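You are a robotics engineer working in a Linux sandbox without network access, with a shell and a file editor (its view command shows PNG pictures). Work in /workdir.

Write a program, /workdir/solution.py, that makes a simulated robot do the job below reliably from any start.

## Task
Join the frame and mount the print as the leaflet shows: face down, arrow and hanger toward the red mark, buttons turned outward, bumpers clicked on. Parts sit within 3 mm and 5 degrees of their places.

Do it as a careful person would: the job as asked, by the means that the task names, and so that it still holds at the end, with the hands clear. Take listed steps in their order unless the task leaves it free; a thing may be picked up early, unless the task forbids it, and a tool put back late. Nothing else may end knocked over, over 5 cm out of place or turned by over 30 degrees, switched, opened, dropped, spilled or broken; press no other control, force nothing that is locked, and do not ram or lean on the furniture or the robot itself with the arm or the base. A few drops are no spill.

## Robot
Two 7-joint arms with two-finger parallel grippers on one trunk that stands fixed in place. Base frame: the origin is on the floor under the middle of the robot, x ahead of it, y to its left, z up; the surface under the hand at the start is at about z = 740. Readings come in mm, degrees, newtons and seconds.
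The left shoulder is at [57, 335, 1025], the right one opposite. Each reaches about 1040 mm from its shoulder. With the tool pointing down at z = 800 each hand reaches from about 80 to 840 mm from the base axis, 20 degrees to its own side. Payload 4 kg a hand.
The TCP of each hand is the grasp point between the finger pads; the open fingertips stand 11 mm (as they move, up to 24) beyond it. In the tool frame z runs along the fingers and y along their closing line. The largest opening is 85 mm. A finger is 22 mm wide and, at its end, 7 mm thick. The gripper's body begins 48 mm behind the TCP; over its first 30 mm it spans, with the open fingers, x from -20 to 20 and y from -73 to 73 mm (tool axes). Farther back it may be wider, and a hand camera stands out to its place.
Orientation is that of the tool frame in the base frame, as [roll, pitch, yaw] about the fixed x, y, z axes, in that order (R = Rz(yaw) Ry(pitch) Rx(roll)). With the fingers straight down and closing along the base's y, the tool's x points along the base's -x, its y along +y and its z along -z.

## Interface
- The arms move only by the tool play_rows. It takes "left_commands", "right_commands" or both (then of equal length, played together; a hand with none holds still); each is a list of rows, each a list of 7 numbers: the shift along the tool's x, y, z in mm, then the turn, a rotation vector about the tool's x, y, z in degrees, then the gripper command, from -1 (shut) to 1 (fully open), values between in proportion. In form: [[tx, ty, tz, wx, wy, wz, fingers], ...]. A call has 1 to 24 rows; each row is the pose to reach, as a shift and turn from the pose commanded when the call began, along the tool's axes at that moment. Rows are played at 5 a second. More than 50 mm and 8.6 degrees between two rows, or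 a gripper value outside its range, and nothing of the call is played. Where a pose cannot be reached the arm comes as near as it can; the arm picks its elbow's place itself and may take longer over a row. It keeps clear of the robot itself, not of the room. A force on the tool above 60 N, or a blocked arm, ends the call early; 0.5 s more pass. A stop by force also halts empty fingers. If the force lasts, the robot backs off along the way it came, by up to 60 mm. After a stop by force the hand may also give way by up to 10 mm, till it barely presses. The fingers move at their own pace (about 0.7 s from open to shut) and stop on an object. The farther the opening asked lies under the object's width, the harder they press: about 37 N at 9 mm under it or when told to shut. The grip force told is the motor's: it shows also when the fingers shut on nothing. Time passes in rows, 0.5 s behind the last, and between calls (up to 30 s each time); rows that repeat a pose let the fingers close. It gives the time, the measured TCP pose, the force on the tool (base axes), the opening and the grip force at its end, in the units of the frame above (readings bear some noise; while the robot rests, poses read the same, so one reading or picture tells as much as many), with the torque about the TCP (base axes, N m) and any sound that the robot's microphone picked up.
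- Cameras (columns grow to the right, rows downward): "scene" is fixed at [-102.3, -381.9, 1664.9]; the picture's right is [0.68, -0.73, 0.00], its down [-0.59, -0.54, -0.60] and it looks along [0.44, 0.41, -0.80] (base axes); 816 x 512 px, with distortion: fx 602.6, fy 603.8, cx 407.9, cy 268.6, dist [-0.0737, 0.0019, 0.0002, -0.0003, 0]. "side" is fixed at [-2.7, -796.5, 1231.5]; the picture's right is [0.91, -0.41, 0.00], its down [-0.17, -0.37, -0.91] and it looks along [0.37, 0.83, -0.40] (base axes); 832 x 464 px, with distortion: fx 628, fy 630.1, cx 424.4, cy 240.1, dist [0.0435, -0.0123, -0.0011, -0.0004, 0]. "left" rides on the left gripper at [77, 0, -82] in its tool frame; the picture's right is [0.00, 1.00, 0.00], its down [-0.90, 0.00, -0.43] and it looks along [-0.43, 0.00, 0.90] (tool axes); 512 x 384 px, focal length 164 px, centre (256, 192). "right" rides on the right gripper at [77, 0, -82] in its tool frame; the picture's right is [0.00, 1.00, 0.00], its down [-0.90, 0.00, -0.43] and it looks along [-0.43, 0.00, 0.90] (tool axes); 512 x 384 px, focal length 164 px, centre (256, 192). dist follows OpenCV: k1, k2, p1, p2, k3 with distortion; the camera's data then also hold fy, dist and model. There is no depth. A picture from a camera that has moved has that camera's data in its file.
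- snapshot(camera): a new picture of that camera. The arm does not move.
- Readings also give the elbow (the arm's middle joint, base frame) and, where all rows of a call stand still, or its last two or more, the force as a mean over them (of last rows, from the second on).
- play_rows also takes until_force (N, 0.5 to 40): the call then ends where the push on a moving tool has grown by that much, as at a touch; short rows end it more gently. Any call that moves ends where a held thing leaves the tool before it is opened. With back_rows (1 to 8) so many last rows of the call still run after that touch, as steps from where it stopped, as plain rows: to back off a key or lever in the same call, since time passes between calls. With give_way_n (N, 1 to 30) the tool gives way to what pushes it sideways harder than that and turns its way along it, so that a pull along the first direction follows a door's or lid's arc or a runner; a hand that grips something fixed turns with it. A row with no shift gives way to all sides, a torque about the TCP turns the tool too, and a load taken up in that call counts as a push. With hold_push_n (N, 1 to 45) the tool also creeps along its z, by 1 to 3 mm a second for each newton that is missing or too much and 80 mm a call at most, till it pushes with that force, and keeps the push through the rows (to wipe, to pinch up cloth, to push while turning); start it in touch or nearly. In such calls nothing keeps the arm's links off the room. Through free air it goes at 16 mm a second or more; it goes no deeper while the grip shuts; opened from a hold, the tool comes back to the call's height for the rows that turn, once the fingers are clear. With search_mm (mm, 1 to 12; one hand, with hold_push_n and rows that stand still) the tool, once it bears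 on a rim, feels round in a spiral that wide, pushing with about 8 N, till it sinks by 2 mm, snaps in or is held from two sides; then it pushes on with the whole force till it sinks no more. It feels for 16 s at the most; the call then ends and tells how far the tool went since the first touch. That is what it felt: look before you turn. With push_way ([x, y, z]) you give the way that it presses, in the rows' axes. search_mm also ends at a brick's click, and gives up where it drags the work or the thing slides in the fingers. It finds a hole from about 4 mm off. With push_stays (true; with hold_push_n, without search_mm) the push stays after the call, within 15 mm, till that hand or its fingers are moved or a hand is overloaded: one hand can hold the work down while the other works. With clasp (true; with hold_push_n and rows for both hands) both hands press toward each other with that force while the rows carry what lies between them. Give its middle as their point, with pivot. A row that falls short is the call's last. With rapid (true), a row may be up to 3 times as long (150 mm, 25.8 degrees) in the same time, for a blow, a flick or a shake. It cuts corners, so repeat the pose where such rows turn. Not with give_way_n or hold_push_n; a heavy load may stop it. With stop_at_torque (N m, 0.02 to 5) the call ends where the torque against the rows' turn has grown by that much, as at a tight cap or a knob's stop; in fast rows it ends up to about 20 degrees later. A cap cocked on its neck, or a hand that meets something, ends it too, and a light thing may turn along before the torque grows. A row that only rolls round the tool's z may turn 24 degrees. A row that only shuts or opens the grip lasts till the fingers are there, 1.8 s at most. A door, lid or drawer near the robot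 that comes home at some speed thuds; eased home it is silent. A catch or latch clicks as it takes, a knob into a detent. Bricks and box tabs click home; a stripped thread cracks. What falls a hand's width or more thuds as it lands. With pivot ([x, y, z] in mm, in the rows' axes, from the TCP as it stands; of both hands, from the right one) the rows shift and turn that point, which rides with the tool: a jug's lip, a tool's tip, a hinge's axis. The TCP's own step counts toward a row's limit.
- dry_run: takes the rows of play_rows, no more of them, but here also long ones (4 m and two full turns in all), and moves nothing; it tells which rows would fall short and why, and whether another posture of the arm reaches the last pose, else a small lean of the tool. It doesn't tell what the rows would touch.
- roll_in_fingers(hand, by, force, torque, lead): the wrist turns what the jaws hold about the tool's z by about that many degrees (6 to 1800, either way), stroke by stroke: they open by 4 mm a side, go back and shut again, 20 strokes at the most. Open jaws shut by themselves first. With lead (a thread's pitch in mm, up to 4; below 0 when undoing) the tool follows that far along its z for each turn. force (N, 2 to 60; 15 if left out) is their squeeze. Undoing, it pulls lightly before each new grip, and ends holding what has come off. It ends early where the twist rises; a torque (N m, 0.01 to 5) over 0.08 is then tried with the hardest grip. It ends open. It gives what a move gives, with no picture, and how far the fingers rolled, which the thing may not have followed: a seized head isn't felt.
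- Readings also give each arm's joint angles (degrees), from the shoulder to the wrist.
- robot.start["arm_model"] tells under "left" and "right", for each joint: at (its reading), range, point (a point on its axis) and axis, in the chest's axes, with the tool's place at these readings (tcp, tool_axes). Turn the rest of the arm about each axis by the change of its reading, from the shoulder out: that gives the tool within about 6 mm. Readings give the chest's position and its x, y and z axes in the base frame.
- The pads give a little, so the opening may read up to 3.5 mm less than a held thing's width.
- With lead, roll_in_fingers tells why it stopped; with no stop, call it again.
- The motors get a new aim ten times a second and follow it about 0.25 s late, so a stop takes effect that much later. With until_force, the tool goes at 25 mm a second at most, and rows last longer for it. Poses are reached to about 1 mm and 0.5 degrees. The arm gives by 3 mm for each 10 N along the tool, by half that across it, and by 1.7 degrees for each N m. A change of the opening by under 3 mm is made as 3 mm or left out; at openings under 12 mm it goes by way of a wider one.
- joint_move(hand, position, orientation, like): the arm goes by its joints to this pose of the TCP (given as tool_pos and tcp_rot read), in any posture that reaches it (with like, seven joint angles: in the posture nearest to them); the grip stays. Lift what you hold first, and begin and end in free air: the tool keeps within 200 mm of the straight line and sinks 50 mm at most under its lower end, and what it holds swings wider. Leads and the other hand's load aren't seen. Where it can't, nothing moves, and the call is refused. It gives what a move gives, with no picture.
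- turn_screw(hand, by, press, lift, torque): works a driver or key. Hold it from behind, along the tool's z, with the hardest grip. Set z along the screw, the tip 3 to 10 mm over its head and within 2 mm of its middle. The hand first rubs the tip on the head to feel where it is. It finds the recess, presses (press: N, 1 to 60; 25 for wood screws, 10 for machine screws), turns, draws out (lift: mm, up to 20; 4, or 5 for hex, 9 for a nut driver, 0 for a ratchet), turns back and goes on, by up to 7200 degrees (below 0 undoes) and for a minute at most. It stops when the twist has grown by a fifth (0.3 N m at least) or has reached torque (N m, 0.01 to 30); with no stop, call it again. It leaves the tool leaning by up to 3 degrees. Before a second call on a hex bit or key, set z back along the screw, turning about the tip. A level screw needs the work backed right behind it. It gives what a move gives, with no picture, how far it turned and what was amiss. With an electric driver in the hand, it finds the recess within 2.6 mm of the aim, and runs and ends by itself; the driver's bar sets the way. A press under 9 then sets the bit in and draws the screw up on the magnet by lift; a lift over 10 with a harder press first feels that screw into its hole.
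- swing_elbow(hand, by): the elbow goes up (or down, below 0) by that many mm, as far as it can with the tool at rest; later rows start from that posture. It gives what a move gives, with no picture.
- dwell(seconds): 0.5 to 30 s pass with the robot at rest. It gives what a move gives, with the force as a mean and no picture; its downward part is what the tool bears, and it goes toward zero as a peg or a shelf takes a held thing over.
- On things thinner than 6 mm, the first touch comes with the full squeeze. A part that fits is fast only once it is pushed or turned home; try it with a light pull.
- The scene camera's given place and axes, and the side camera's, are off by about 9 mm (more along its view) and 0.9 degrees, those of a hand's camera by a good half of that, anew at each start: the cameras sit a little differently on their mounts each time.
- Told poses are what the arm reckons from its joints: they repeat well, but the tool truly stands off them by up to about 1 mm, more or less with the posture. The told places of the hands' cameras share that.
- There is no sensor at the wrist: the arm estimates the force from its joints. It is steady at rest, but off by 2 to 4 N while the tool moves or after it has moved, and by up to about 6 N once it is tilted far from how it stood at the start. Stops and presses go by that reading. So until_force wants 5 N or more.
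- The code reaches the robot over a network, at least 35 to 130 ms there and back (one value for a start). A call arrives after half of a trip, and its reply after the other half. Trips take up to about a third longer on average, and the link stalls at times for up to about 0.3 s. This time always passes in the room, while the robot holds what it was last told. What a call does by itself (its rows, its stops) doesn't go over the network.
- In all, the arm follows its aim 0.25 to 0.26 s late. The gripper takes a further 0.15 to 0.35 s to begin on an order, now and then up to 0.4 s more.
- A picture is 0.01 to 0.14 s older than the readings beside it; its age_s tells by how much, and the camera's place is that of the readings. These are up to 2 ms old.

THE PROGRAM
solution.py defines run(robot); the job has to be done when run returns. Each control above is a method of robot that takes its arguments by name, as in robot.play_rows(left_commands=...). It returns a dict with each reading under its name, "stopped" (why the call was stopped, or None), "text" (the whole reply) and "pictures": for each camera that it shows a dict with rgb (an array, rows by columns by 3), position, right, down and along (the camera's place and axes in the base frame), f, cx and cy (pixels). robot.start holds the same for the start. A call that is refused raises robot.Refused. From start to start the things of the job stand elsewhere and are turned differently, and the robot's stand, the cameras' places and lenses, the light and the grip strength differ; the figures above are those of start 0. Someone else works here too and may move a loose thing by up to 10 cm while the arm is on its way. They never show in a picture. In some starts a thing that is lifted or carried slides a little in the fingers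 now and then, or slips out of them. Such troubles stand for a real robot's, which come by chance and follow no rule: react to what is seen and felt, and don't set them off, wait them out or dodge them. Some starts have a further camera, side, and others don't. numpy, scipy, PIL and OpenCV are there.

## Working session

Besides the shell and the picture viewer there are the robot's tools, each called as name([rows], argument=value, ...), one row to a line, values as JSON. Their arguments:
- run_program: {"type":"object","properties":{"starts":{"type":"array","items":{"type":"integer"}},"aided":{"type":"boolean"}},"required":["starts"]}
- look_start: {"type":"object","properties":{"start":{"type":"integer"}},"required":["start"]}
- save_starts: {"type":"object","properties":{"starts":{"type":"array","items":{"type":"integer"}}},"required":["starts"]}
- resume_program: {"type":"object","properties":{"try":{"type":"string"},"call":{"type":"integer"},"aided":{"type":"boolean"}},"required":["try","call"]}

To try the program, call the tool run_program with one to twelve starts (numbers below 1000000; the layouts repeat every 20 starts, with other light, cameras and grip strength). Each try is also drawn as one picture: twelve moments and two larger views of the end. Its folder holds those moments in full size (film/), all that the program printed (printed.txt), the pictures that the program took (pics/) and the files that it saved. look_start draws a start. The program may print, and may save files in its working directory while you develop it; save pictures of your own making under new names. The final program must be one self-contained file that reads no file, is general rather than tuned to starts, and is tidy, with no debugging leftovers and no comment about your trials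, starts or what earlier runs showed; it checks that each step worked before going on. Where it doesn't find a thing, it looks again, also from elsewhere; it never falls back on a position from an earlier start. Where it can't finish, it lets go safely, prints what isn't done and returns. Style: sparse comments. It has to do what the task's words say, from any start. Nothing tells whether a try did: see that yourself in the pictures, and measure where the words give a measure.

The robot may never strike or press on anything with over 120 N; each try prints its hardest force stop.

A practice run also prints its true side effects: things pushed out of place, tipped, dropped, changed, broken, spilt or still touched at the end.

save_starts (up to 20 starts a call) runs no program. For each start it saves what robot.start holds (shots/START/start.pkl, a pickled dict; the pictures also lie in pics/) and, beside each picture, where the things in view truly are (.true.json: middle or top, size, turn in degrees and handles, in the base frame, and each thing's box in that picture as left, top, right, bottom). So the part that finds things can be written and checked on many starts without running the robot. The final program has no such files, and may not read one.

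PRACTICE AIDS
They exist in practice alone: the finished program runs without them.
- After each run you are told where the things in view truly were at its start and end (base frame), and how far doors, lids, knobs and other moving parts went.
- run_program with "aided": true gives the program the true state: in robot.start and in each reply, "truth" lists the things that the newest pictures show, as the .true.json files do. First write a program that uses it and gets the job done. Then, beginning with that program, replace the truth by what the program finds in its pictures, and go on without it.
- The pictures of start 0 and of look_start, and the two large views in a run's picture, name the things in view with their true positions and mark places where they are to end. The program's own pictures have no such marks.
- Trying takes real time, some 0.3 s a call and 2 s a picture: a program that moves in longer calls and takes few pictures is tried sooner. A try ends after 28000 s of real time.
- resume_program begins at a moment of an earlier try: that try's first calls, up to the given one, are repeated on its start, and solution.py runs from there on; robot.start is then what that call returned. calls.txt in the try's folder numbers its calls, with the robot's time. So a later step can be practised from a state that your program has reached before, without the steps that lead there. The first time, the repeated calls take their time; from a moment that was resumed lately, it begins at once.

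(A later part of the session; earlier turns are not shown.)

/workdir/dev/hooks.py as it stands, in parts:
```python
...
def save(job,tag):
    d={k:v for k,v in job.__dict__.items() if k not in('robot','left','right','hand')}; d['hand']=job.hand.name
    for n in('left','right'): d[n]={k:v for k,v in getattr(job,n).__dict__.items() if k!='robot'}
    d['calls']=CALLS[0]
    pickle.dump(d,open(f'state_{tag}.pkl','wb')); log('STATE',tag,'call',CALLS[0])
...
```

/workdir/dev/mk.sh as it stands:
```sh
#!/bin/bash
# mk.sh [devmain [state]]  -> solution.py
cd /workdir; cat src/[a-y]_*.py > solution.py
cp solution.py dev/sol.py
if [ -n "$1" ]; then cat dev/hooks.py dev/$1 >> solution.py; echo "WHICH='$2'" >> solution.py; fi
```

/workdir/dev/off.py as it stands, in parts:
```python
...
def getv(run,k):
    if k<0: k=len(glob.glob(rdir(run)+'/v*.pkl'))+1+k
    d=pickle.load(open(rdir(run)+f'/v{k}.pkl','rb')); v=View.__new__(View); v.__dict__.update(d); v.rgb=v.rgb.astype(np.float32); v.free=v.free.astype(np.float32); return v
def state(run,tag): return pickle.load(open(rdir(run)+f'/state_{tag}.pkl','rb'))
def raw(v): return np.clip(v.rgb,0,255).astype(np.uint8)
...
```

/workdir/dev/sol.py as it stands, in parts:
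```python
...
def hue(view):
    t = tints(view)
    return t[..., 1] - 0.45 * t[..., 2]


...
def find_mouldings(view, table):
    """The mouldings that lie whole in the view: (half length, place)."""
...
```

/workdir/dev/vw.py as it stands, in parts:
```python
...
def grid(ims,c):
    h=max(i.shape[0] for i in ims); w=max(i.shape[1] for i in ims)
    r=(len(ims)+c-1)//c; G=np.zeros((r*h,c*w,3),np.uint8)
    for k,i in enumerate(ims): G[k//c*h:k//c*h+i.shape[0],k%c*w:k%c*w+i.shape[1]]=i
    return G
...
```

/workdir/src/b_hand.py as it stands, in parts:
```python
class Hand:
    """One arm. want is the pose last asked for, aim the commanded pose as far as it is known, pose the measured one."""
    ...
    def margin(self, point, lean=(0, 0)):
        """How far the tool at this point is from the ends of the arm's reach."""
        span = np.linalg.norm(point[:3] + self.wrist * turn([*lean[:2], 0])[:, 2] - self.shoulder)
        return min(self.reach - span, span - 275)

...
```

```bash
cd /workdir; cat src/b_hand.py src/d_small.py src/d_space.py
```

```text
class Hand:
    """One arm. want is the pose last asked for, aim the commanded pose as far as it is known, pose the measured one."""

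    def __init__(self, robot, name):
        self.robot, self.name, self.side = robot, name, 1 if name == "left" else -1
        model = robot.start["arm_model"][name]
        joints = np.array(model["point"])
        self.shoulder = robot.start["chest position"] + joints[1]
        self.wrist = np.linalg.norm(model["tcp"] - joints[5])
        self.reach = np.linalg.norm(joints[3] - joints[1]) + np.linalg.norm(joints[5] - joints[3]) - 30
        self.gain, self.mount, self.datum, self.aim = np.ones(3), np.zeros(6), np.zeros(3), np.zeros(6)
        self.heard, self.lost = "", False
        self.read(robot.start)
        self.aim, self.want = self.pose.copy(), self.pose.copy()
        self.opening = min(self.gap, 85.0)

    def read(self, reply):
        R = Rotation.from_euler("xyz", reply[self.name + "_tcp_rot"], degrees=True).as_matrix()
        self.pose = np.r_[reply[self.name + "_tool_pos"] - self.datum, *angles(R, self.aim[3])]
        self.gap, self.elbow = reply[self.name + "_finger_gap"], reply[self.name + "_elbow"][2]
        self.force = np.array(reply[self.name + "_wrist_force"])
        self.heard += "".join(line for line in reply["text"].splitlines() if line.startswith("heard"))

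    def rebase(self, by):
        self.datum += by
        for pose in self.want, self.aim, self.pose:
            pose[:3] -= by

    def margin(self, point, lean=(0, 0)):
        """How far the tool at this point is from the ends of the arm's reach."""
        span = np.linalg.norm(point[:3] + self.wrist * turn([*lean[:2], 0])[:, 2] - self.shoulder)
        return min(self.reach - span, span - 275)

    def nearest(self, point, lean=(0, 0)):
        point = np.array(point[:3], float)
        out = np.r_[(point - self.shoulder)[:2], 0] / apart(point, self.shoulder)
        return min((point + d * out for d in range(-300, 301, 5) if self.margin(point + d * out, lean) >= 0),
                   key=lambda p: apart(p, point), default=point)

    def twist(self, yaw):
        """How far this yaw is from the middle of the wrist's range; 150 can be reached."""
        return abs(yaw - 135 * self.side)

    def yaws(self, yaw, period):
        """The equal yaws that the wrist can take, nearest to the present one first."""
        first = self.want[3] + wrap(yaw - self.want[3], period)
        return sorted((a for a in first + period * np.arange(-6, 7) if self.twist(a) <= 150), key=lambda a: abs(a - self.want[3]))

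    def rows(self, poses):
        R, grip = axes(self.aim), float(np.clip(2 * self.opening / 85 - 1, -1, 1))
        return [[*map(float, R.T @ (q[:3] - self.aim[:3])), *map(float, rotvec(R.T @ axes(q))), grip] for q in poses]

    def play(self, poses, bears=False, **how):
        """Goes through the poses; tells whether a touch that was asked for ended it."""
        while len(poses):
            part, poses = np.array(poses[:20]), poses[20:]
            reply = self.robot.play_rows(**{self.name + "_commands": self.rows(part)}, **how)
            far = np.abs(part[-1] - self.aim).max() > 12
            self.aim = part[-1].copy()
            self.read(reply)
            why, off = reply["stopped"] or "", self.pose - self.aim
            if why or "hold_push_n" in how:
                self.aim = self.pose.copy()
                self.want[:3] = self.pose[:3]
            elif not bears and not how and (far or np.abs(off).max() > 3):
                self.aim += off - 0.7 * np.clip(off, -SLACK, SLACK)
            self.lost = "left the tool" in why
            if "as was asked" in why and not self.lost:
                return True
            if why:
                self.want = self.pose.copy()
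                raise Upset(f"the {self.name} hand was stopped: {why}")
            if np.abs(self.aim - part[-1]).max() > 10:
                break
        return False

    def go(self, to=None, yaw=None, lean=None, step=40, rate=8, hold=0, **how):
        if to is not None:
            self.want[:3] = to[:3]
        if yaw is not None:
            self.want[3] = yaw
        if lean is not None:
            self.want[4:] = lean
        for _ in range(3):
            way = self.want - self.aim
            n = max(1, int(np.ceil(max(np.linalg.norm(way[:3]) / step, (abs(way[3]) + np.linalg.norm(way[4:])) / rate))))
            touched = self.play([self.aim + way * min(k / n, 1) for k in range(1, n + hold + 1)], **how)
            if how or np.abs(self.pose - self.want).max() < 4:
                return touched
        raise Trouble(f"the {self.name} hand cannot reach where it was sent")

    def unfold(self):
        """Goes to its side of the board, in a posture that leaves the wrist its whole range."""
        self.want = np.array([420, 430 * self.side, 1070, 90 * self.side, 0, 0], float)
        euler = Rotation.from_matrix(axes(self.want)).as_euler("xyz", degrees=True)
        reply = self.robot.joint_move(hand=self.name, position=(self.want[:3] + self.datum).tolist(), orientation=euler.tolist(), like=POSTURE)
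        self.aim = self.want.copy()
        self.read(reply)
        self.aim = self.pose.copy()

    def lower_elbow(self, z):
        if self.elbow > z + 20:
            self.read(self.robot.swing_elbow(hand=self.name, by=float(z - self.elbow)))

    def height(self, z, **how):
        return self.go([*self.want[:2], z], **how)

    def shift(self, by, **how):
        return self.go(self.want[:3] + by, **how)

    def carry(self, grip, place, tilt=(0, 0), **how):
        """Brings the held thing, which lies at grip from the upright tool, to a place; tilt is about the place's x and y."""
        yaw = self.want[3] + wrap(place[3] - grip[3] - self.want[3])
        lean = rz(place[3])[:, :2] @ tilt
        return self.go(place[:3] - turn(lean) @ rz(yaw) @ grip[:3], yaw, lean[:2], **how)

    def bring(self, point, to, R, **how):
        """Turns the tool to the axes R and takes a point, given in its axes, to a place."""
        return self.go(to[:3] - R @ point, *angles(R, self.want[3]), **how)

    def stay(self, rows=1, **how):
        return self.play([self.aim] * rows, bears=True, **how)

    def grip(self, opening):
        self.opening = opening
        self.stay()
        return self.gap

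    def settle(self, to, yaw=None, within=0.6, tries=3):
        """Goes there and corrects the sideways error that the readings show."""
        self.go(to, yaw)
        for _ in range(tries):
            if apart(self.pose, to) <= within:
                break
            self.shift(np.r_[0.8 * (np.asarray(to[:2]) - self.pose[:2]), 0])

    def let_go(self):
        """Sets down whatever it may hold where it is, and rises."""
        if self.opening == 0 and self.gap > 0.5 and not self.lost:
            self.height(TABLE + 25, step=4, until_force=8)
        self.grip(min(max(self.gap + 14, 26), 85))
        self.height(max(self.want[2] + 30, 850))

    def look(self):
        self.read(self.robot.dwell(seconds=0.5))
        return View(self.robot.snapshot(camera=self.name)["pictures"][self.name], self)
def bowtie(length, end, neck):
    return np.array([[length, end, 0], [0, neck, 0], [-length, end, 0], [-length, -end, 0], [0, -neck, 0], [length, -end, 0]]) / 2


SOCKET = bowtie(18.4, 11.5, 6.5)
KEY = np.r_[bowtie(18, 11, 6) + [0, 0, 13], bowtie(18, 11, 6)]
WINGS = np.array([[0, 1, 4, 5, 6, 7, 10, 11], [1, 2, 3, 4, 7, 8, 9, 10]])
DISC = np.array([6.9 * rz(a)[:, 0] + [0, 0, 10.5] for a in range(0, 360, 45)])


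def wings(view, points):
    """The outline of a key: what each wing shows beyond the other."""
    uv = view.pix(points).astype(np.float32)
    return np.array([link for own, other in (WINGS, WINGS[::-1]) for link in own[hull(view, points[own])]
                     if cv2.pointPolygonTest(cv2.convexHull(uv[other]), tuple(map(float, uv[link].mean(0))), True) < -0.2])


def unlike(view, kind):
    """How far each pixel's colour is from a part's; shade counts less than hue."""
    return np.linalg.norm((tints(view, 0.5) - np.float32(kind.tint)) * np.float32([0.1, 1, 1]), axis=2)


def specks(view, kind):
    """The pixels of small spots that have the part's colour, each with a score for how well it stands alone."""
    at = np.r_[view.eye[:2], FLOOR, 0]
    off, seen, grid = view.plan(unlike(view, kind), at, (230, 230), 1)
    shade, _, _ = view.plan(tints(view), at, (230, 230), 1)
    around = cv2.morphologyEx(cv2.GaussianBlur(off, (0, 0), 1), cv2.MORPH_CLOSE, cv2.getStructuringElement(cv2.MORPH_ELLIPSE, (29, 29)))
    spot = seen & (off < 0.6 * around) & (np.abs(shade[..., 0] - kind.tint[0]) < 0.7)
    count, labels, stats, _ = cv2.connectedComponentsWithStats(cv2.morphologyEx(np.uint8(spot), cv2.MORPH_OPEN, np.ones((5, 5))))
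    border = ndimage.binary_dilation(~seen, iterations=2)
    for k in range(1, count):
        blob = labels == k
        if 60 < stats[k, 4] < 900 and stats[k, 2:4].max() < 45 and not border[blob].any() and np.percentile(off[blob], 20) < 0.06:
            away = cv2.distanceTransform(np.uint8(~blob), cv2.DIST_L2, 3)
            ring = shade[(away > 4) & (away < 8) & seen][:, 1:]
            even = (np.linalg.norm(ring - np.median(ring, 0), axis=1) < 0.1) & (np.linalg.norm(ring - kind.tint[1:], axis=1) > 0.06)
            yield view.pix(at[:3] + grid[blob].mean(0)), even.mean()


def fit_key(view, foot):
    return fit([view], lambda x: placed(KEY, x), foot, [3, 3, 0, 15], dark, (4, 2.5, 2), wings, 2.0)


def fit_bumper(view, foot):
    return fit([view], lambda x: placed(DISC, x), foot, [3, 3, 0, 0], pale, (5, 3, 2))


# A way to lie: the outline from above and its height, the extent along x and y, the period in yaw, the fingertips' height.
Lie = namedtuple("Lie", "outline level length width period tips")
Kind = namedtuple("Kind", "name tint refit lies")
KEYS = Kind("key", (4.25, 0.025, 0.015), fit_key, (
    Lie(lambda x, y: (abs(x) < 9) & (abs(y) < 3 + 0.28 * abs(x)), 13, 18, 11, 180, 6.5),
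    Lie(lambda x, y: (abs(x) < 6.5) & (abs(y) < 9), 11, 13, 18, 180, 4),
    Lie(lambda x, y: (abs(x) < 6.5) & (abs(y) < 5.5), 18, 13, 11, 180, 6.5)))
BUMPERS = Kind("bumper", (5.35, 0.02, 0.025), fit_bumper, (
    Lie(lambda x, y: np.hypot(x, y) < 6.3, 11, 0, 14, 15, 2),
    Lie(lambda x, y: abs(np.hypot(x, y) - 4.7) < 2.3, 11, 0, 14, 15, 2),
    Lie(lambda x, y: (abs(x) < 5.5) & (abs(y) < np.minimum(6.7, 9.5 + 0.9 * x)), 8, 11, 14, 360, 3)))


def match_lie(view, foot, kind):
    """Tells from straight above how a small part lies: the match's score, the part's foot and the lie."""
    def crisp(image):
        return cv2.GaussianBlur(image, (0, 0), 2) - cv2.GaussianBlur(image, (0, 0), 6)

    image, tries = pale(view) if kind is BUMPERS else 1 / (0.3 + unlike(view, kind)), []
    for lie in kind.lies:
        model = crisp(np.float32(lie.outline(*np.mgrid[-48:49, -48:49] / 4)))
        for yaw in range(0, lie.period, 4):
            at = np.r_[foot[:3], yaw]
            scores = cv2.matchTemplate(crisp(view.plan(image, at + [0, 0, lie.level, 0], (21, 21), 0.25)[0]), model, cv2.TM_CCOEFF_NORMED)
            x, y = np.array(np.unravel_index(scores.argmax(), scores.shape)) / 4 - 9
            tries.append((scores.max(), beside(at, x, y, 0), lie))
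    return max(tries, key=lambda t: t[0])


BLADE = np.array([[9, 3.4, 0], [-6.9, 4.1, 0], [-6.9, -4.1, 0], [9, -3.4, 0]])
BUTTONS = (54, -40, 0), (0, -79, -90), (-54, -40, 180), (-54, 40, 180), (0, 79, 90), (54, 40, 0)
STUDS = (-38, -68), (-38, 68)


def brass(view):
    return view.rgb[..., 1] - view.rgb[..., 2]


def fit_button(view, shut):
    """The button's pivot and the way its blade points, from the place that it has when turned outward."""
    tries = [fit([view], lambda x: placed(BLADE, x), shut - [0, 0, 0, a], [2, 2, 0, 15], brass, (5, 3, 2), loop(4)[:3], 4.0) for a in (0, 30, 60, 90)]
    return max(tries, key=lambda t: t[1])


def find_stud(view, guess):
    """The middle of the stud's grey top, or None."""
    rgb, _, grid = view.plan(view.rgb, guess, (7, 7), 0.25)
    grey = cv2.GaussianBlur(rgb[..., 2] - 0.5 * rgb[..., 0], (0, 0), 2)
    low, high = np.median(grey), grey.max()
    spot = grey > (low + high) / 2
    if high - low < 15 or not 4 < spot.sum() / 16 < 25:
        return None
    return np.r_[placed(grid[spot].mean(0), guess), guess[3]]




def lattice(xs, ys, zs):
    return box(*(np.linspace(a, b, int((b - a) / 5) + 2) for a, b in (xs, ys, zs)))


@cache
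def gripper(gap):
    """Points that fill the hand and its camera, in the tool's axes."""
    t, g = tip(gap), gap / 2
    half = np.concatenate([lattice((-11, 11), (g, g + 7.5), (t - 12, t)), lattice((-11, 11), (g, g + 13), (t - 36, t - 12)),
                           lattice((-18, 18), (g, g + 28), (-48, t - 36)), lattice((-20, 20), (0, 64 + gap / 9), (-78, -48)),
                           lattice((30, 100), (0, 24), (-125, -68)), lattice((-64, -30), (0, 20), (-125, -83)),
                           lattice((30, 90), (0, 48), (-168, -135))])
    barrel = [[r * np.cos(a), r * np.sin(a), z] for a in np.arange(0, 6.28, 0.13)
              for r, z in ((39, -78), (39, -100), (42, -125), (50, -150), (50, -180), (55, -220), (60, -260), (60, -300))]
    return np.concatenate([half, half * [1, -1, 1], barrel])


def clearance(pose, points, blocks):
    """The least distance of the hand from upright blocks: (place of the top's middle, half length, half width)."""
    points = pose[:3] + points @ axes(pose).T
    least = np.inf
    for top, *half in blocks:
        p = local(points, top)
        out = np.c_[np.abs(p[:, :2]) - half, p[:, 2]]
        least = min(least, (np.linalg.norm(np.maximum(out, 0), axis=1) + np.minimum(out.max(1), 0)).min())
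    return least
```

```bash
cd /workdir; cat src/f_keys.py src/y_run.py; cat dev/st.py
```

```text
    def small_parts(self, view, kind):
        """The feet of what may be loose parts of this kind, each with a score."""
        out = []
        for uv, even in specks(view, kind):
            for level in TOP, self.stack, FLOOR, BOARD, TABLE:
                foot = view.ground(uv, level + (10 if kind is BUMPERS else 7))
                foot[2] = level
                if self.ground(foot) == level:
                    x, y, _ = local(foot, self.jig)
                    bracket = level == FLOOR and abs(x) > 55 and abs(y) > 80 and kind is BUMPERS
                    if even > 0.4 and -222 < x < 160 and not bracket and all(apart(foot, p) > 9 for p in self.passed):
                        out.append((even, foot))
                    break
        return out

    def examine(self, spot, kind):
        """Looks straight down on a spot; gives the foot and the lie of the part there, or None."""
        self.use(self.reaching(np.r_[spot[:2], 830])).opening = 30
        view = self.look_down(spot)
        feet = [foot for _, foot in self.small_parts(view, kind) if apart(foot, spot) < 18]
        score, foot, lie = max((match_lie(view, foot, kind) for foot in feet), key=lambda t: t[0], default=(0, None, None))
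        log('examined', spot, score, foot, lie and kind.lies.index(lie))
        return (foot, lie) if score > 0.52 else None

    def find_part(self, kind, hand):
        """Looks where the last part was left, and then round the jig; the parts in this hand's reach come first."""
        spots = [(-20, -70, 905, 0), (-20, 70, 905, 0), (0, 0, 905, 90 * hand.side), (0, 70, 905, 270), (0, -90, 905, 90), (-90, 0, 905, 0),
                 (60, 0, 905, 180), (0, -250, 905, 90), (-60, 280, 960, 0), (20, 280, 960, 180), (-60, -280, 905, 0)]
        last, self.last = self.last, None
        if last is not None:
            found = self.examine(last, kind)
            if found:
                return found
            x, y, _ = local(last[:3], self.jig)
            spots.insert(0, (min(x, 20), y, 930, 90 * hand.side))
        for least in 0.85, 0.4:
            tried = []
            for spot in spots:
                self.use(hand if hand.margin(self.at(*spot)) > -60 else self.reaching(self.at(*spot)))
                parts = self.small_parts(self.visit(*spot), kind)
                log('specks', [np.r_[f, e] for e, f in parts])
                for even, foot in sorted(parts, key=lambda p: -p[0] - (hand.margin(p[1] + [0, 0, 50]) > 20)):
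                    if even > least and all(apart(foot, p) > 8 for p in tried):
                        tried.append(foot)
                        found = self.examine(foot, kind)
                        if found:
                            return found
        raise Trouble(f"a {kind.name} was not found")

    def plan_pinch(self, hand, foot, tips, sides, pitches):
        """The cost, pose and opening for fingertips over a foot; sides are (yaw, width, length, cost). Skew and lean find room."""
        plans = [(cost + abs(skew) / 24 + abs(pitch - pitches[0]) / 20 + 2 * bool(skew or pitch - pitches[0]) + hand.twist(yaw) / 200,
                  yaw + skew, pitch, width, width + 8 + length * abs(np.sin(np.radians(skew))))
                 for side, width, length, cost in sides for yaw in hand.yaws(side, 360)
                 for skew in ((0, 12, -12, 24, -24) if length else (0,)) for pitch in pitches if hand.twist(yaw + skew) <= 150]
        best = np.inf, None, None
        for cost, yaw, pitch, width, opening in sorted(plans):
            pose = np.r_[0, 0, 0, yaw, rz(yaw)[:2, 1] * pitch]
            pose[:3] = foot[:3] + [0, 0, max(tips, 0.9 + 11 * abs(np.sin(np.radians(pitch))))] - tip(width) * axes(pose)[:, 2]
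            if cost < best[0] and hand.margin(pose, pose[4:]) > 0:
                room = self.room(pose, opening)
                best = min(best, (cost + 4 * max(3 - room, 0) + 0.5 * max(6 - room, 0), pose, opening), key=lambda t: t[0])
        return best

    def pinch(self, foot, pose, opening, refit):
        """Lifts a small part, after a last look if it stands upright; gives the place of its foot from the tool, or None."""
        hand = self.hand
        hand.opening = opening
        self.travel(pose + [0, 0, 55, 0, 0, 0])
        self.last = foot
        if refit:
            seen, share = refit(hand.look(), foot)
            log('pinch', pose, opening, 'seen', seen, seen - foot, share)
            if share < 0.4 or apart(seen, foot) > 5:
                return None
            foot, pose = seen, pose + np.r_[seen - foot, 0, 0]
        hand.settle(pose[:3] + [0, 0, 20], pose[3])
        held = not hand.height(pose[2], step=4, until_force=7) and 9 < hand.grip(0) < 21
        grip = np.r_[local(foot[:3], hand.pose), 0] * [1, 0, 1, 0]
        log('grip', grip, hand.gap)
        if not held:
            hand.grip(opening)
        hand.height(max(pose[2] + 25, 828))
        return grip if held else None

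    def put_down(self, pitch=None):
        """Stands the held part inside the frame, with the tool at its present lean or at a new one."""
        hand, spot = self.hand, self.at(-15, 0, self.stack)
        if pitch is None:
            pitch = hand.want[4:] @ rz(hand.want[3])[:2, 1]
        sides = [(a, hand.gap, 0, abs(wrap(a - hand.want[3])) / 180 - hand.margin(spot + [0, 0, 20, 0], rz(a)[:2, 1] * pitch) / 100)
                 for a in self.jig[3] + np.arange(0, 360, 45)]
        _, pose, _ = self.plan_pinch(hand, spot, 0, sides, [pitch])
        self.travel(pose + [0, 0, 18, 0, 0, 0])
        hand.height(pose[2] - 3, step=2, until_force=6)
        hand.grip(hand.gap + 10)
        hand.height(828)
        self.last = spot

    def fetch(self, kind, hand):
        """Lifts a part upright and square with this hand. One that cannot be taken so is first set right inside the frame."""
        for _ in range(12):
            foot, lie = self.find_part(kind, hand)
            upright, plans = lie is kind.lies[0], []
            along = [(foot[3] + a, lie.width, lie.length, 0) for a in range(0, 360, min(lie.period, 180))]
            across = [(foot[3] + a, lie.length, lie.width, 2.5) for a in (90, 270) if lie.length]
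            for h in self.left, self.right:
                cost, *plan = self.plan_pinch(h, foot, lie.tips, along + across, (0, 12, -12, 22, -22))
                plans.append((cost + 5 * (h is not hand) + 10 * (not upright), h, *plan, None))
                if not upright:
                    cost, *plan = self.plan_pinch(h, foot, lie.tips, [(foot[3] + a, lie.width, 0, 0) for a in range(0, 360, lie.period)], [-25])
                    plans.append((cost + 2 * (h is not hand), h, *plan, 50))
            cost, taker, pose, opening, tumble = min(plans, key=lambda p: p[0])
            log('plan', cost, taker.name, pose, opening, tumble)
            if pose is None:
                self.passed.append(foot)
                continue
            self.use(taker)
            grip = self.pinch(foot, pose, opening, kind.refit if upright else None)
            if grip is None:
                continue
            square = not pose[4:].any() and abs(wrap(pose[3] - foot[3], lie.period)) < 1 and hand.gap < lie.width + 1.5
            if upright and taker is hand and square:
                return grip
            self.put_down(tumble)
        raise Trouble(f"a {kind.name} could not be picked up")

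    def drop_try(self):
        self.last = self.hand.pose[:3] + tip(0) * axes(self.hand.pose)[:, 2]
        self.hand.let_go()

    def insert_key(self, grip, socket):
        """Dips one corner in, slides it into the socket's corner and stands the key up; tells whether it sank."""
        hand = self.hand
        socket[3] = hand.yaws(socket[3], 180)[0]
        self.travel(np.r_[beside(socket, 10 - grip[0], 0, 24 - grip[2]), 0, 0])
        seen, share = fit([hand.look()], lambda x: placed(SOCKET, x), socket, [2, 2, 0, 0], lambda v: -v.rgb[..., 0], (4, 2, 2), loop(6))
        log('socket', seen - socket, share)
        if share < 0.5:
            return False
        socket[:2] = seen[:2]
        way = max(np.array(CORNERS) * [0.6, 0.8], key=lambda w: hand.margin(socket + [0, 0, 30, 0], rz(socket[3])[:, :2] @ [-12 * w[1], 12 * w[0]]))

        def put(along, z, tilt, **how):
            hand.carry(grip, beside(socket, *(along * way), z), (-tilt * way[1], tilt * way[0]), **how)
        put(-2.8, 6, 12)
        put(-2.8, -2.3, 12, step=2, bears=True)
        put(2.8, -2.3, 12, step=1.5, bears=True)
        put(2.2, -3.5, 0, rate=2, bears=True)
        put(0.3, -7.5, 0, step=2, bears=True)
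        log('sunk', hand.pose[2] + grip[2] - TOP, hand.force)
        return hand.pose[2] + grip[2] < TOP - 4

    def key_home(self, socket):
        """Presses down a key that stands in the socket; tells whether one is in it and flush."""
        hand = self.use(self.reaching(socket + [0, 0, 50, 0]))
        hand.opening = 30
        view = self.look_down(socket)
        off, _, _ = view.plan(unlike(view, KEYS), socket, (5, 1.5), 0.5)
        log('socket colour', np.median(off))
        if np.median(off) > 0.09:
            return False
        self.travel(np.r_[socket[:2], 828, hand.yaws(socket[3], 180)[0], 0, 0])
        rise = self.feel(socket, TOP)
        for force, more in (40, 0), (45, 0), (45, 2):
            if rise > 10.5:
                break
            self.press(force, more)
            rise = self.feel(socket, TOP)
            if rise < 1:
                break
        hand.height(828)
        return rise < 2

    def set_key(self, socket):
        hand = self.reaching(socket + [0, 0, 50, 0])
        for _ in range(6):
            try:
                if not self.insert_key(self.fetch(KEYS, hand), socket):
                    hand.height(828)
                    self.put_down()
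                    continue
                hand.grip(hand.gap + 10)
                self.last = socket
            except Upset:
                self.drop_try()
            if apart(self.last, socket) < 25 and self.key_home(socket):
                self.passed.append(socket)
                self.last = None
                return
        raise Trouble("a key did not go into its socket")

    def join_frame(self):
        self.use(self.right)
        self.sight_jig()
        self.passed = []
        for socket in sorted((self.at(81.1 * i, 106.1 * j, TOP, -45 * i * j) for i, j in CORNERS), key=self.right.margin):
            self.set_key(socket)

def run(robot):
    job = Job(robot)
    steps = [("finding the jig and the sheets", job.survey), ("laying the mouldings", job.lay_frame), ("pressing in the keys", job.join_frame),
             ("laying in the acrylic", partial(job.mount_sheet, 2)), ("laying in the mount", partial(job.mount_sheet, 2)),
             ("laying in the print", job.mount_print), ("laying in the back", partial(job.mount_sheet, 3)),
             ("turning the buttons", job.turn_buttons), ("clicking on the bumpers", job.set_bumpers)]
    try:
        while steps:
            steps[0][1]()
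            save(job, len(steps))
            steps.pop(0)
    except (Trouble, robot.Refused) as why:
        print(f"Stopped, as {why}. Not done: {', '.join(name for name, _ in steps)}.")
    for hand in job.hand, job.left, job.right:
        with suppress(Trouble, robot.Refused):
            if steps and hand.opening == 0:
                hand.let_go()
            job.park(hand)
import sys,glob,re,numpy as np
for r in sorted(glob.glob(f'/workdir/runs/{sys.argv[1]}_*')):
    L=open(r+'/log.txt').read().split('\n'); ph=[l for l in L if l.startswith('STATE')]
    c=lambda p:sum(l.startswith(p) for l in L)
    ex=[float(l.split(']')[1].split()[0]) for l in L if l.startswith('examined')]
    fl=sum(1 for l in L if re.match(r'#\d+ r',l) and ' 0. 0. ] err' in l and int(l.split('q [')[-1].strip(' ]').split()[5])<0)
    print(r[14:],'calls',[int(l.split()[3]) for l in ph],'held',c('held'),'exam',len(ex),'min %.2f'%min([e for e in ex if e>0] or [0]),'grip',c('grip'),'sweep',c('sweep'),'button',c('button'),'stray',c('stray'),'flip',fl,'short',sum('out of reach' in l for l in L))
    for l in L:
        if l.startswith('!!') or 'Error' in l: print('    ',l[:260])
    p=open(r+'/printed.txt').read().strip()
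    if p: print('    >',p[-200:])
```

```bash
cd /workdir; cat src/g_sheets.py src/h_back.py src/d_sheet.py
```

```text
    def level_tool(self, roll, pitch, bank=0):
        """The tool points along the jig's y, down by pitch; at roll 0 its camera is on top, at 90 toward the red mark."""
        return rz(self.jig[3]) @ turn([0, bank, 0]) @ turn([90 - pitch, 0, 0]) @ rz(-90 - roll) @ DOWN

    def turn_round(self, x, y, thick):
        """The left hand lifts a sheet out of its rack by the top edge and turns it half round."""
        hand = self.left
        hand.opening = 26
        hand.go(self.at(x, y, 960), self.jig[3] + 90, (0, 0))
        hand.height(BOARD + 145 + tip(2))
        if hand.height(BOARD + 110 + tip(2), step=5, until_force=7) or hand.grip(0) < 0.4 * thick:
            raise Trouble("a sheet was not gripped by its top edge")
        hand.shift([0, 0, 140])
        hand.go(yaw=self.jig[3] + 270)

    def take_sheet(self, x, y, reverse, thick):
        """The right hand takes a sheet by its near edge and brings it over the frame."""
        hand, R, end = self.use(self.right), self.level_tool(0, 0), np.array([0, 0, tip(2) - BITE])
        z = BOARD + 103 + 140 * reverse
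        hand.go(self.at(0, 0, 930), self.jig[3] - 90)
        if reverse:
            self.turn_round(x, y, thick)
        hand.opening = 26
        hand.bring(end, self.at(x, y - 135, z + 60), R)
        hand.bring(end, self.at(x, y - 120, z), R)
        if hand.bring(end, self.at(x, y - 90, z), R, step=5, until_force=7) or hand.grip(0) < 0.4 * thick:
            raise Trouble("a sheet was not gripped by its near edge")
        log('edge', hand.gap)
        if reverse:
            self.left.grip(30)
            self.left.shift([0, 0, 60])
            self.park(self.left)
        hand.height(max(z, 905), step=15)
        hand.go(self.at(max(x, -110), -30, 930))
        hand.lower_elbow(920)  # with a high elbow the wrist would flip over in the roll
        hand.bring(np.zeros(3), self.at(38, -80, 930), self.level_tool(90, 15))

    def lay_sheet(self, thick, level):
        """The far edge goes in first, corner ahead; the lower finger then lets the near edge down like a shoehorn."""
        hand, corner = self.right, np.array([27, 0, tip(2) - BITE + 180])

        def put(x, y, z, bank, **how):
            hand.bring(corner, self.at(x, y, z + thick / 2), self.level_tool(90, 25, bank), **how)
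        put(59, 80, TOP + 40, 10)
        put(59, 80, TOP + 8, 10)
        log(things(self))
        put(59, 80, level + 3, 10, step=3, bears=True)
        put(68.5, 80, level + 3, 10, step=2, bears=True)
        put(68, 80, level + 3, 0, rate=2, bears=True)
        put(66, 88, level + 1, 0, step=2, bears=True)
        put(65.5, 88, level - 1.5, 0, step=2, bears=True)
        hand.grip(40)
        down = -np.sign(axes(hand.want)[2, 1])
        for pitch, slope, depth in (32, 14, 12), (42, 9.5, 12), (60, 7.5, 11), (75, 6.5, 10):
            edge = self.at(38, 88 - 180 * np.cos(np.radians(slope)), LIP + 180 * np.sin(np.radians(slope)) + 1)
            hand.bring([0, 20 * down, tip(40) - depth], edge, self.level_tool(90, pitch), step=5, rate=4, bears=True)
        for y, z in (-93, 2), (-93, -1), (-89, -1):
            hand.bring([0, 20 * down, tip(40)], self.at(38, y, TOP + z), self.level_tool(90, 90), step=1.5, rate=4, bears=True)
        hand.height(835)

    def sweep(self, way, wall):
        """Both fingertips slide inward over one side of the frame, and push a sheet that rides on it into the rebate."""
        side = self.at(0, 0, TOP, way)
        start, end = beside(side, wall + 32, 0, tip(70)), beside(side, wall + 10, 0, 0)
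        hand = self.use(self.reaching(start + [0, 0, 20, 0]))
        hand.opening = 70
        self.travel(np.r_[start[:2], start[2] + 16, hand.yaws(side[3], 180)[0], 0, 0])
        hand.height(start[2] - 4, step=3, until_force=6)
        log('sweep', way, hand.pose[2] - start[2])
        hand.go([*end[:2], hand.pose[2] - 0.3], step=3, until_force=12)
        hand.height(828)

    def lies_flat(self, level):
        hand = self.use(self.right)
        self.travel(np.r_[self.at(0, 0, max(hand.want[2], 828))[:3], hand.yaws(self.jig[3], 90)[0], 0, 0])
        flat = all(self.feel(self.at(x, y, 0), level) < 2.5 for x, y in ((-50, 0), (38, -76)))
        hand.height(835)
        return flat

    def bed_sheet(self, level):
        for way, wall in ((180, 66), (270, 91), (0, 66), (90, 91)) * 3:
            if self.lies_flat(level):
                return
            self.sweep(way, wall)
        raise Trouble("a sheet does not lie flat in the frame")

    def mount_sheet(self, thick):
        self.use(self.right)
        self.sight_jig()
        level = max(self.stack, LIP)
        self.take_sheet(*self.sheets[0], thick)
        self.sheets.pop(0)
        self.lay_sheet(thick, level)
        self.bed_sheet(level + thick)
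        self.stack = level + thick

    def mount_print(self):
        self.mount_sheet(1)
        view = self.sight_jig()
        t, seen, grid = view.plan(tints(view), self.at(0, 0, self.stack), (60, 60), 1)
        arrow = grid[seen & (t[..., 1] > 0.6) & (t[..., 2] < 0.3)]
        log('arrow', len(arrow), arrow.mean(0))
        if len(arrow) < 60 or arrow[:, 0].mean() < 0:
            raise Trouble("the print's arrow is not seen toward the red mark")

    def swing_button(self, button, by):
        """The fin is taken toward its tail, so that the fingers clear the frame as they turn."""
        hand = self.hand
        yaw = next(a for a in hand.yaws(button[3], 180) if hand.twist(a + by) <= 150)
        hand.go(beside(button, -5, 0, 47), yaw)
        hand.settle(beside(button, -5, 0, 12 + tip(3)), within=0.5)
        hand.height(button[2] + 1.5 + tip(3), step=2, until_force=6)
        if hand.pose[2] - tip(3) < TOP + 1.5 and hand.grip(0) > 1.5:
            pivot = np.r_[placed([5, 0, 0], np.r_[hand.want[:3], button[3]]), button[3]]
            arc = np.linspace(0, by + np.sign(by), int(abs(by) / 6) + 2)[1:]
            poses = [np.r_[placed([-5, 0, 0], pivot + [0, 0, 0, a]), yaw + a, 0, 0] for a in arc]
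            hand.play(poses, bears=True)
            hand.want = poses[-1]

    def turn_button(self, shut):
        hand = self.use(self.reaching(shut + [0, 0, 50, 0]))
        hand.opening = 8
        for _ in range(6):
            button, share = fit_button(self.look_down(shut), shut)
            left = wrap(shut[3] - button[3])
            log('button', local(button[:3], shut), left, share)
            if share < 0.5:
                hand.go(yaw=hand.yaws(hand.want[3] + 45, 90)[0])
            elif abs(left) < 3.5:
                return
            else:
                with suppress(Upset):
                    self.swing_button(button, left)
                hand.grip(8)
                hand.height(828)
        raise Trouble("a button did not turn outward")

    def turn_buttons(self):
        self.sight_jig()
        for x, y, yaw in BUTTONS:
            self.turn_button(self.at(x, y, self.stack + 1, yaw))

    def slip_on(self, grip, stud):
        """Sets the held bumper over its stud; tells whether it sank."""
        hand = self.hand
        seen = find_stud(self.look_down(stud), stud)
        if seen is None:
            return False
        log('stud', seen - stud)
        stud[:] = *seen[:3], hand.yaws(self.jig[3], 90)[0]
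        hand.carry(grip, beside(stud, 0, 0, 14))
        hand.settle(beside(stud, -grip[0], 0, 5 - grip[2]), within=0.4)
        hand.shift([0, 0, -12], step=1.5, until_force=6)
        log('foot', hand.pose[2] + grip[2] - self.stack, hand.force, local(hand.pose[:3], stud))
        return hand.pose[2] + grip[2] < self.stack + 4

    def bumper_home(self, stud):
        """Presses on a bumper that stands over the stud; tells whether it has clicked on."""
        hand = self.hand
        for force, more in (35, 0), (45, 0), (45, 2), (0, 0):
            stands = abs(self.feel(stud, self.stack + 11)) < 2.5
            if not (stands and force) or "snap" in hand.heard:
                break
            self.press(force, more)
        hand.height(828)
        return stands and "snap" in hand.heard

    def set_bumper(self, stud):
        hand = self.reaching(stud + [0, 0, 50, 0])
        for _ in range(6):
            hand.heard = ""
            try:
                if not self.slip_on(self.fetch(BUMPERS, hand), stud):
                    hand.height(828)
                    self.put_down()
                    continue
                hand.grip(hand.gap + 8)
                self.last = stud
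            except Upset:
                self.drop_try()
            if apart(self.last, stud) < 15 and self.hand is hand and self.bumper_home(stud):
                self.passed.append(stud)
                self.last = None
                return
        raise Trouble("a bumper did not click on")

    def set_bumpers(self):
        self.sight_jig()
        self.passed = []
        for x, y in STUDS:
            self.set_bumper(self.at(x, y, self.stack + 6))



def outline_strength(view, a, b):
    """For lines from a to b: the sum of the colour steps across them, and the count of the points seen."""
    ends = view.pix(np.stack([a, b], -2))
    way = ends[..., 1:, :] - ends[..., :1, :]
    uv = ends[..., :1, :] + np.linspace(0.05, 0.95, 24)[:, None] * way
    across = 0.8 * way[..., ::-1] * [1, -1] / np.linalg.norm(way, axis=-1, keepdims=True)
    left, right = (sample(view.soft, (uv + k * across).reshape(-1, 24, 2)) for k in (1, -1))
    step = np.abs(left - right).sum(-1).reshape(uv.shape[:-1])
    seen = sample(view.free, uv.reshape(-1, 24, 2)).reshape(step.shape)
    return np.array([(seen * step / (step + 25)).sum(-1), seen.sum(-1)])


def find_sheets(views, jig):
    """Where sheets stand upright on the board's left end: x and y from the jig, best first."""
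    def strength(xs, ys):
        feet = np.stack(np.broadcast_arrays(xs[:, None], ys, BOARD - jig[2]), -1)
        corners = [placed(feet + [0, y, z], jig) for y, z in ((-90, 30), (-90, 130), (90, 130), (90, 30))]
        sides = [sum(outline_strength(view, a, b) for view in views) for a, b in zip(corners, corners[1:])]
        return np.prod([total / (count + 12) for total, count in sides], 0) ** (1 / 3)

    xs, ys = np.arange(-200, 135, 1.5), np.arange(225, 360, 1.5)
    scores, out = strength(xs, ys), []
    for _ in range(4):
        i, j = np.unravel_index(scores.argmax(), scores.shape)
        fine = np.arange(-4, 4.1, 0.5)
        weight = strength(xs[i] + fine, ys[j] + fine) ** 8
        out.append((*(np.r_[xs[i], ys[j]] + [weight.sum(1) @ fine, weight.sum(0) @ fine] / weight.sum()), scores[i, j]))
        scores[np.abs(xs - xs[i]) < 35] = 0
    return out


def face(views, foot, side):
    """The tints of a standing sheet's face toward -x or +x, from the view that has it most squarely."""
    view = min(views, key=lambda v: abs(local(v.eye, foot)[0] - 70 * side))
    uv = view.pix(placed(np.stack(np.broadcast_arrays(0, np.arange(-80, 81)[:, None], np.arange(25, 126)), -1), foot))
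    return sample(tints(view, 0.5), uv)[sample(view.free, uv) > 0.99]


def name_sheets(views, feet):
    """Acrylic, mount, print and back in this order, each with whether the face that has to lie up is toward +x."""
    def edge_tint(foot):
        view = min(views, key=lambda v: abs(local(v.eye, foot)[0]))
        strip = np.median(view.plan(tints(view, 0.5), foot + [0, 0, 130, 0], (4, 60), 0.5)[0], 1)
        return strip[strip[:, 0].argmax(), 1]

    def reds(foot):
        return [np.sum((t[:, 1] > 0.7) & (t[:, 2] < 0.3)) for t in (face(views, foot, side) for side in (-1, 1))]

    acrylic, *cards, back = sorted(feet, key=edge_tint)
    mount, picture = sorted(cards, key=lambda foot: max(reds(foot)))
    near = face(views, back, -1)
    bare = np.sum((near[:, 1] < 0.35) & (near[:, 2] > 0.8)) < 200
    return (acrylic, False), (mount, False), (picture, np.argmax(reds(picture)) == 1), (back, bare)
```

```bash
cd /workdir/dev; ./mk.sh none.py; cat > m1.py <<'E'
from off import *
ims=[]
for run,ks in (((40,29),(28,29,30,31,32)),((40,35),(-1,))):
    st=state(run,9); T=st['right']['table']; print(T, st['jig'])
    for k in ks:
        v=getv(run,k); im=raw(v).copy()
        m=(hue(v)>T+0.045)&(v.free>0)
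        im2=im.copy(); im2[m]=(255,0,255)
        ims+= [im,im2]
vw.save('a',vw.grid(ims,4))
E
python3 m1.py; grep -n "VIEW" ../runs/040_start29/log.txt | tail -8
```

```text
0.042381592 [416.09  50.63 770.     0.03]
0.039638806 [417.39  99.84 770.     0.04]
111:VIEW 25 right [ 385.55 -248.54 959.33 -90.4 -0.1 -0.2 ]
113:VIEW 26 right [ 398.3 -297.48 834.67 -90.3 -0.2 0. ]
122:VIEW 27 right [415.32 19.66 828.93 -89.9 -0.1 -0.2 ]
137:VIEW 28 right [ 385.07 -249.4 959.9 -90.1 0. 0. ]
139:VIEW 29 right [ 384.77 -329.6 899.9 -90.1 0. 0. ]
141:VIEW 30 right [ 475.31 -249.97 939.47 -180.1 0. 0.2 ]
143:VIEW 31 right [ 355.8 -230.11 939.4 -0.2 -0.1 0. ]
145:VIEW 32 right [ 415.64 -129.9 959.4 -90.1 0. 0.3 ]
```

View /workdir/view/a.png

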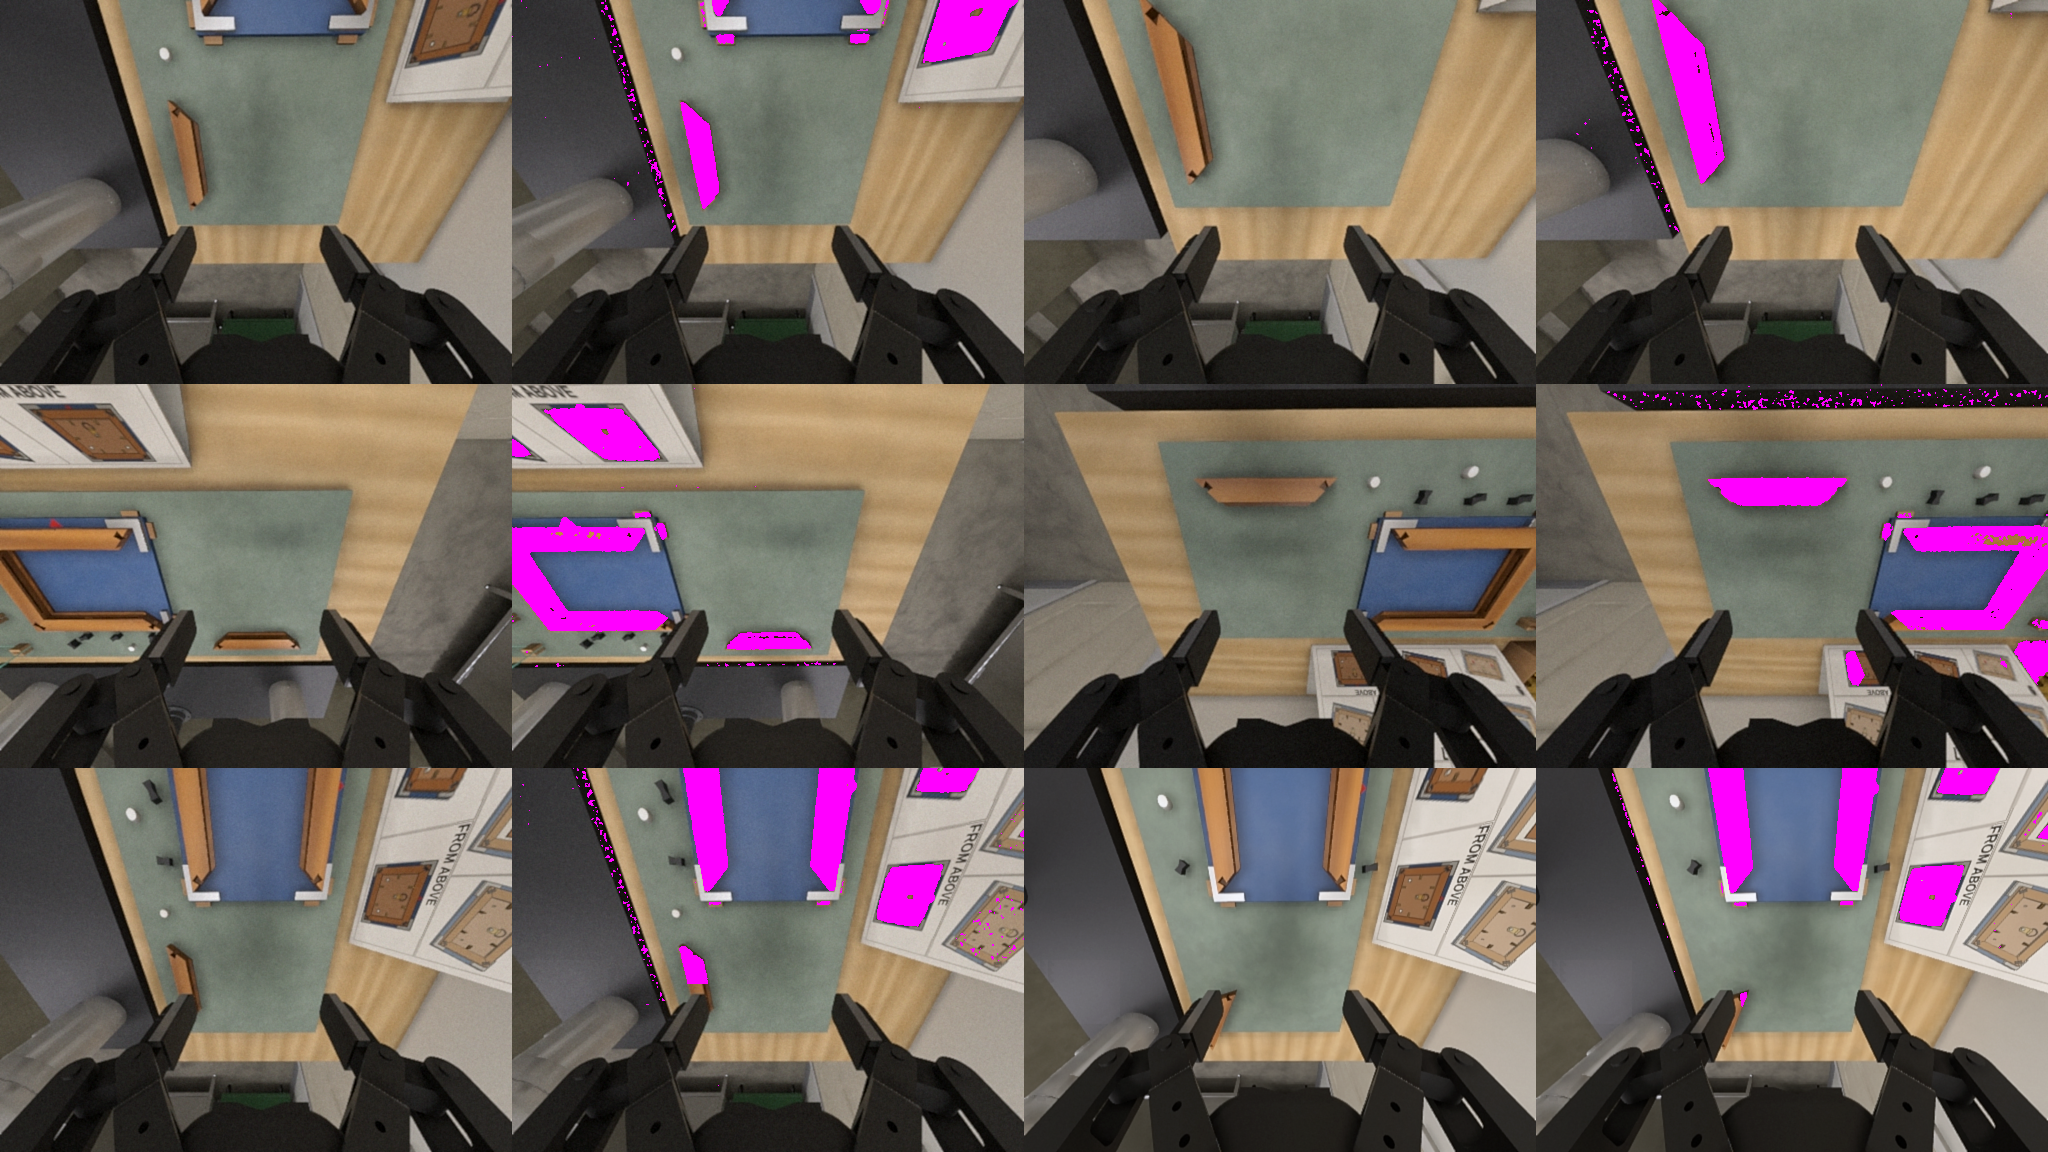

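```bash
cd /workdir/dev; cat > m2.py <<'E'
from off import *
def hand(run,name='right',tag=9):
    h=Hand.__new__(Hand); h.__dict__.update(state(run,tag)[name]); return h
if __name__=='__main__':
  for run,ks in (((40,29),(28,29,30,31,32)),((40,35),(-5,-4,-3)),((40,26),(-5,-4,-3))):
    h=hand(run); print(h.shoulder,h.wrist,h.reach)
    for k in ks:
        v=getv(run,k)
        print(run,k,[(a,p,round(h.margin(p+[0,0,60,0])),round(h.margin(p+[0,0,10,0]))) for a,p in find_mouldings(v,h.table)])
E
python3 m2.py; cat fk.py | head -40; grep -l "" ../runs/03[0-9]_start*/log.txt | head -50 | tr '\n' ' '
```

```text
[  63.2 -334.4 1024.9] 309.50093699373514 705.2220736919741
(40, 29) 28 [(94.0, array([ 271.24, -249.81,  771.  ,  270.23]), -22, -41)]
(40, 29) 29 [(94.0, array([ 271.14, -248.9 ,  771.  ,  269.99]), -22, -41)]
(40, 29) 30 [(94.0, array([ 269.76, -248.98,  771.  ,  270.63]), -23, -42), (94.0, array([493.13,  16.12, 771.  ,  89.93]), 139, 147)]
(40, 29) 31 [(94.0, array([ 271.53, -248.68,  771.  ,  270.01]), -22, -40), (94.0, array([338.98,  43.49, 771.  , 270.66]), 207, 197)]
(40, 29) 32 []
[  59.1 -335.4 1024.9] 309.50006462034867 705.2481254611039
(40, 35) -5 []
(40, 35) -4 [(94.0, array([ 269.48, -292.21,  771.  ,   67.02]), -31, -50)]
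(40, 35) -3 [(94.0, array([ 270.04, -290.77,  771.  ,   65.88]), -30, -50), (94.0, array([493.79,  84.67, 771.  ,  89.74]), 90, 97)]
[  63.1 -334.4 1024.7] 309.50059773771034 705.1725264590489
(40, 26) -5 [(94.0, array([ 284.3 , -280.45,  771.  ,  102.26]), -20, -38)]
(40, 26) -4 []
(40, 26) -3 []
from off import *
st=pickle.load(open('../shots/0/start.pkl','rb')); M=st['arm_model']['right']
def fk(q):
    R=np.eye(3); t=np.zeros(3); pts=[]
    for p,a,q0,qq in zip(M['point'],M['axis'],M['at'],q):
        p=np.array(p); pts.append(R@p+t); Rj=turn(np.array(a)*(qq-q0)); t=R@(p-Rj@p)+t; R=R@Rj
    c=np.array(st['chest position'])
    A=np.array(M['tool_axes']); 
    return R@np.array(M['tcp'])+t+c, R@A.T, np.array(pts)+c
if __name__=='__main__':
    p,R,_=fk([-43,87,-81,115,21,19,-16]); print(p,R[:,2],axes([456,-31,930,-180,75,0])[:,2])
    for a in ([-29,78,-50,134,84,-40,22],[-35,92,-61,139,66,-25,45],[-41,107,-81,125,40,5,68]):
        b=np.array([-43,87,-81,115,21,19,-16]); print()
        for t in np.linspace(0,1,6):
            p,R,pts=fk(a+t*(b-np.array(a))); C=p+np.array([[27,0,190],[-103,0,190],[-103,0,10]])@R.T
            print(p.round(),C.round().ravel(),'elbow',pts[3].round())
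../runs/030_start7/log.txt ../runs/031_start0/log.txt ../runs/031_start5/log.txt ../runs/031_start6/log.txt ../runs/031_start8/log.txt ../runs/032_start0/log.txt ../runs/033_start21/log.txt ../runs/033_start22/log.txt ../runs/033_start23/log.txt ../runs/033_start24/log.txt ../runs/033_start25/log.txt ../runs/033_start26/log.txt ../runs/033_start28/log.txt ../runs/033_start30/log.txt ../runs/033_start32/log.txt ../runs/033_start35/log.txt ../runs/038_start0/log.txt ../runs/039_start0/log.txt 
```

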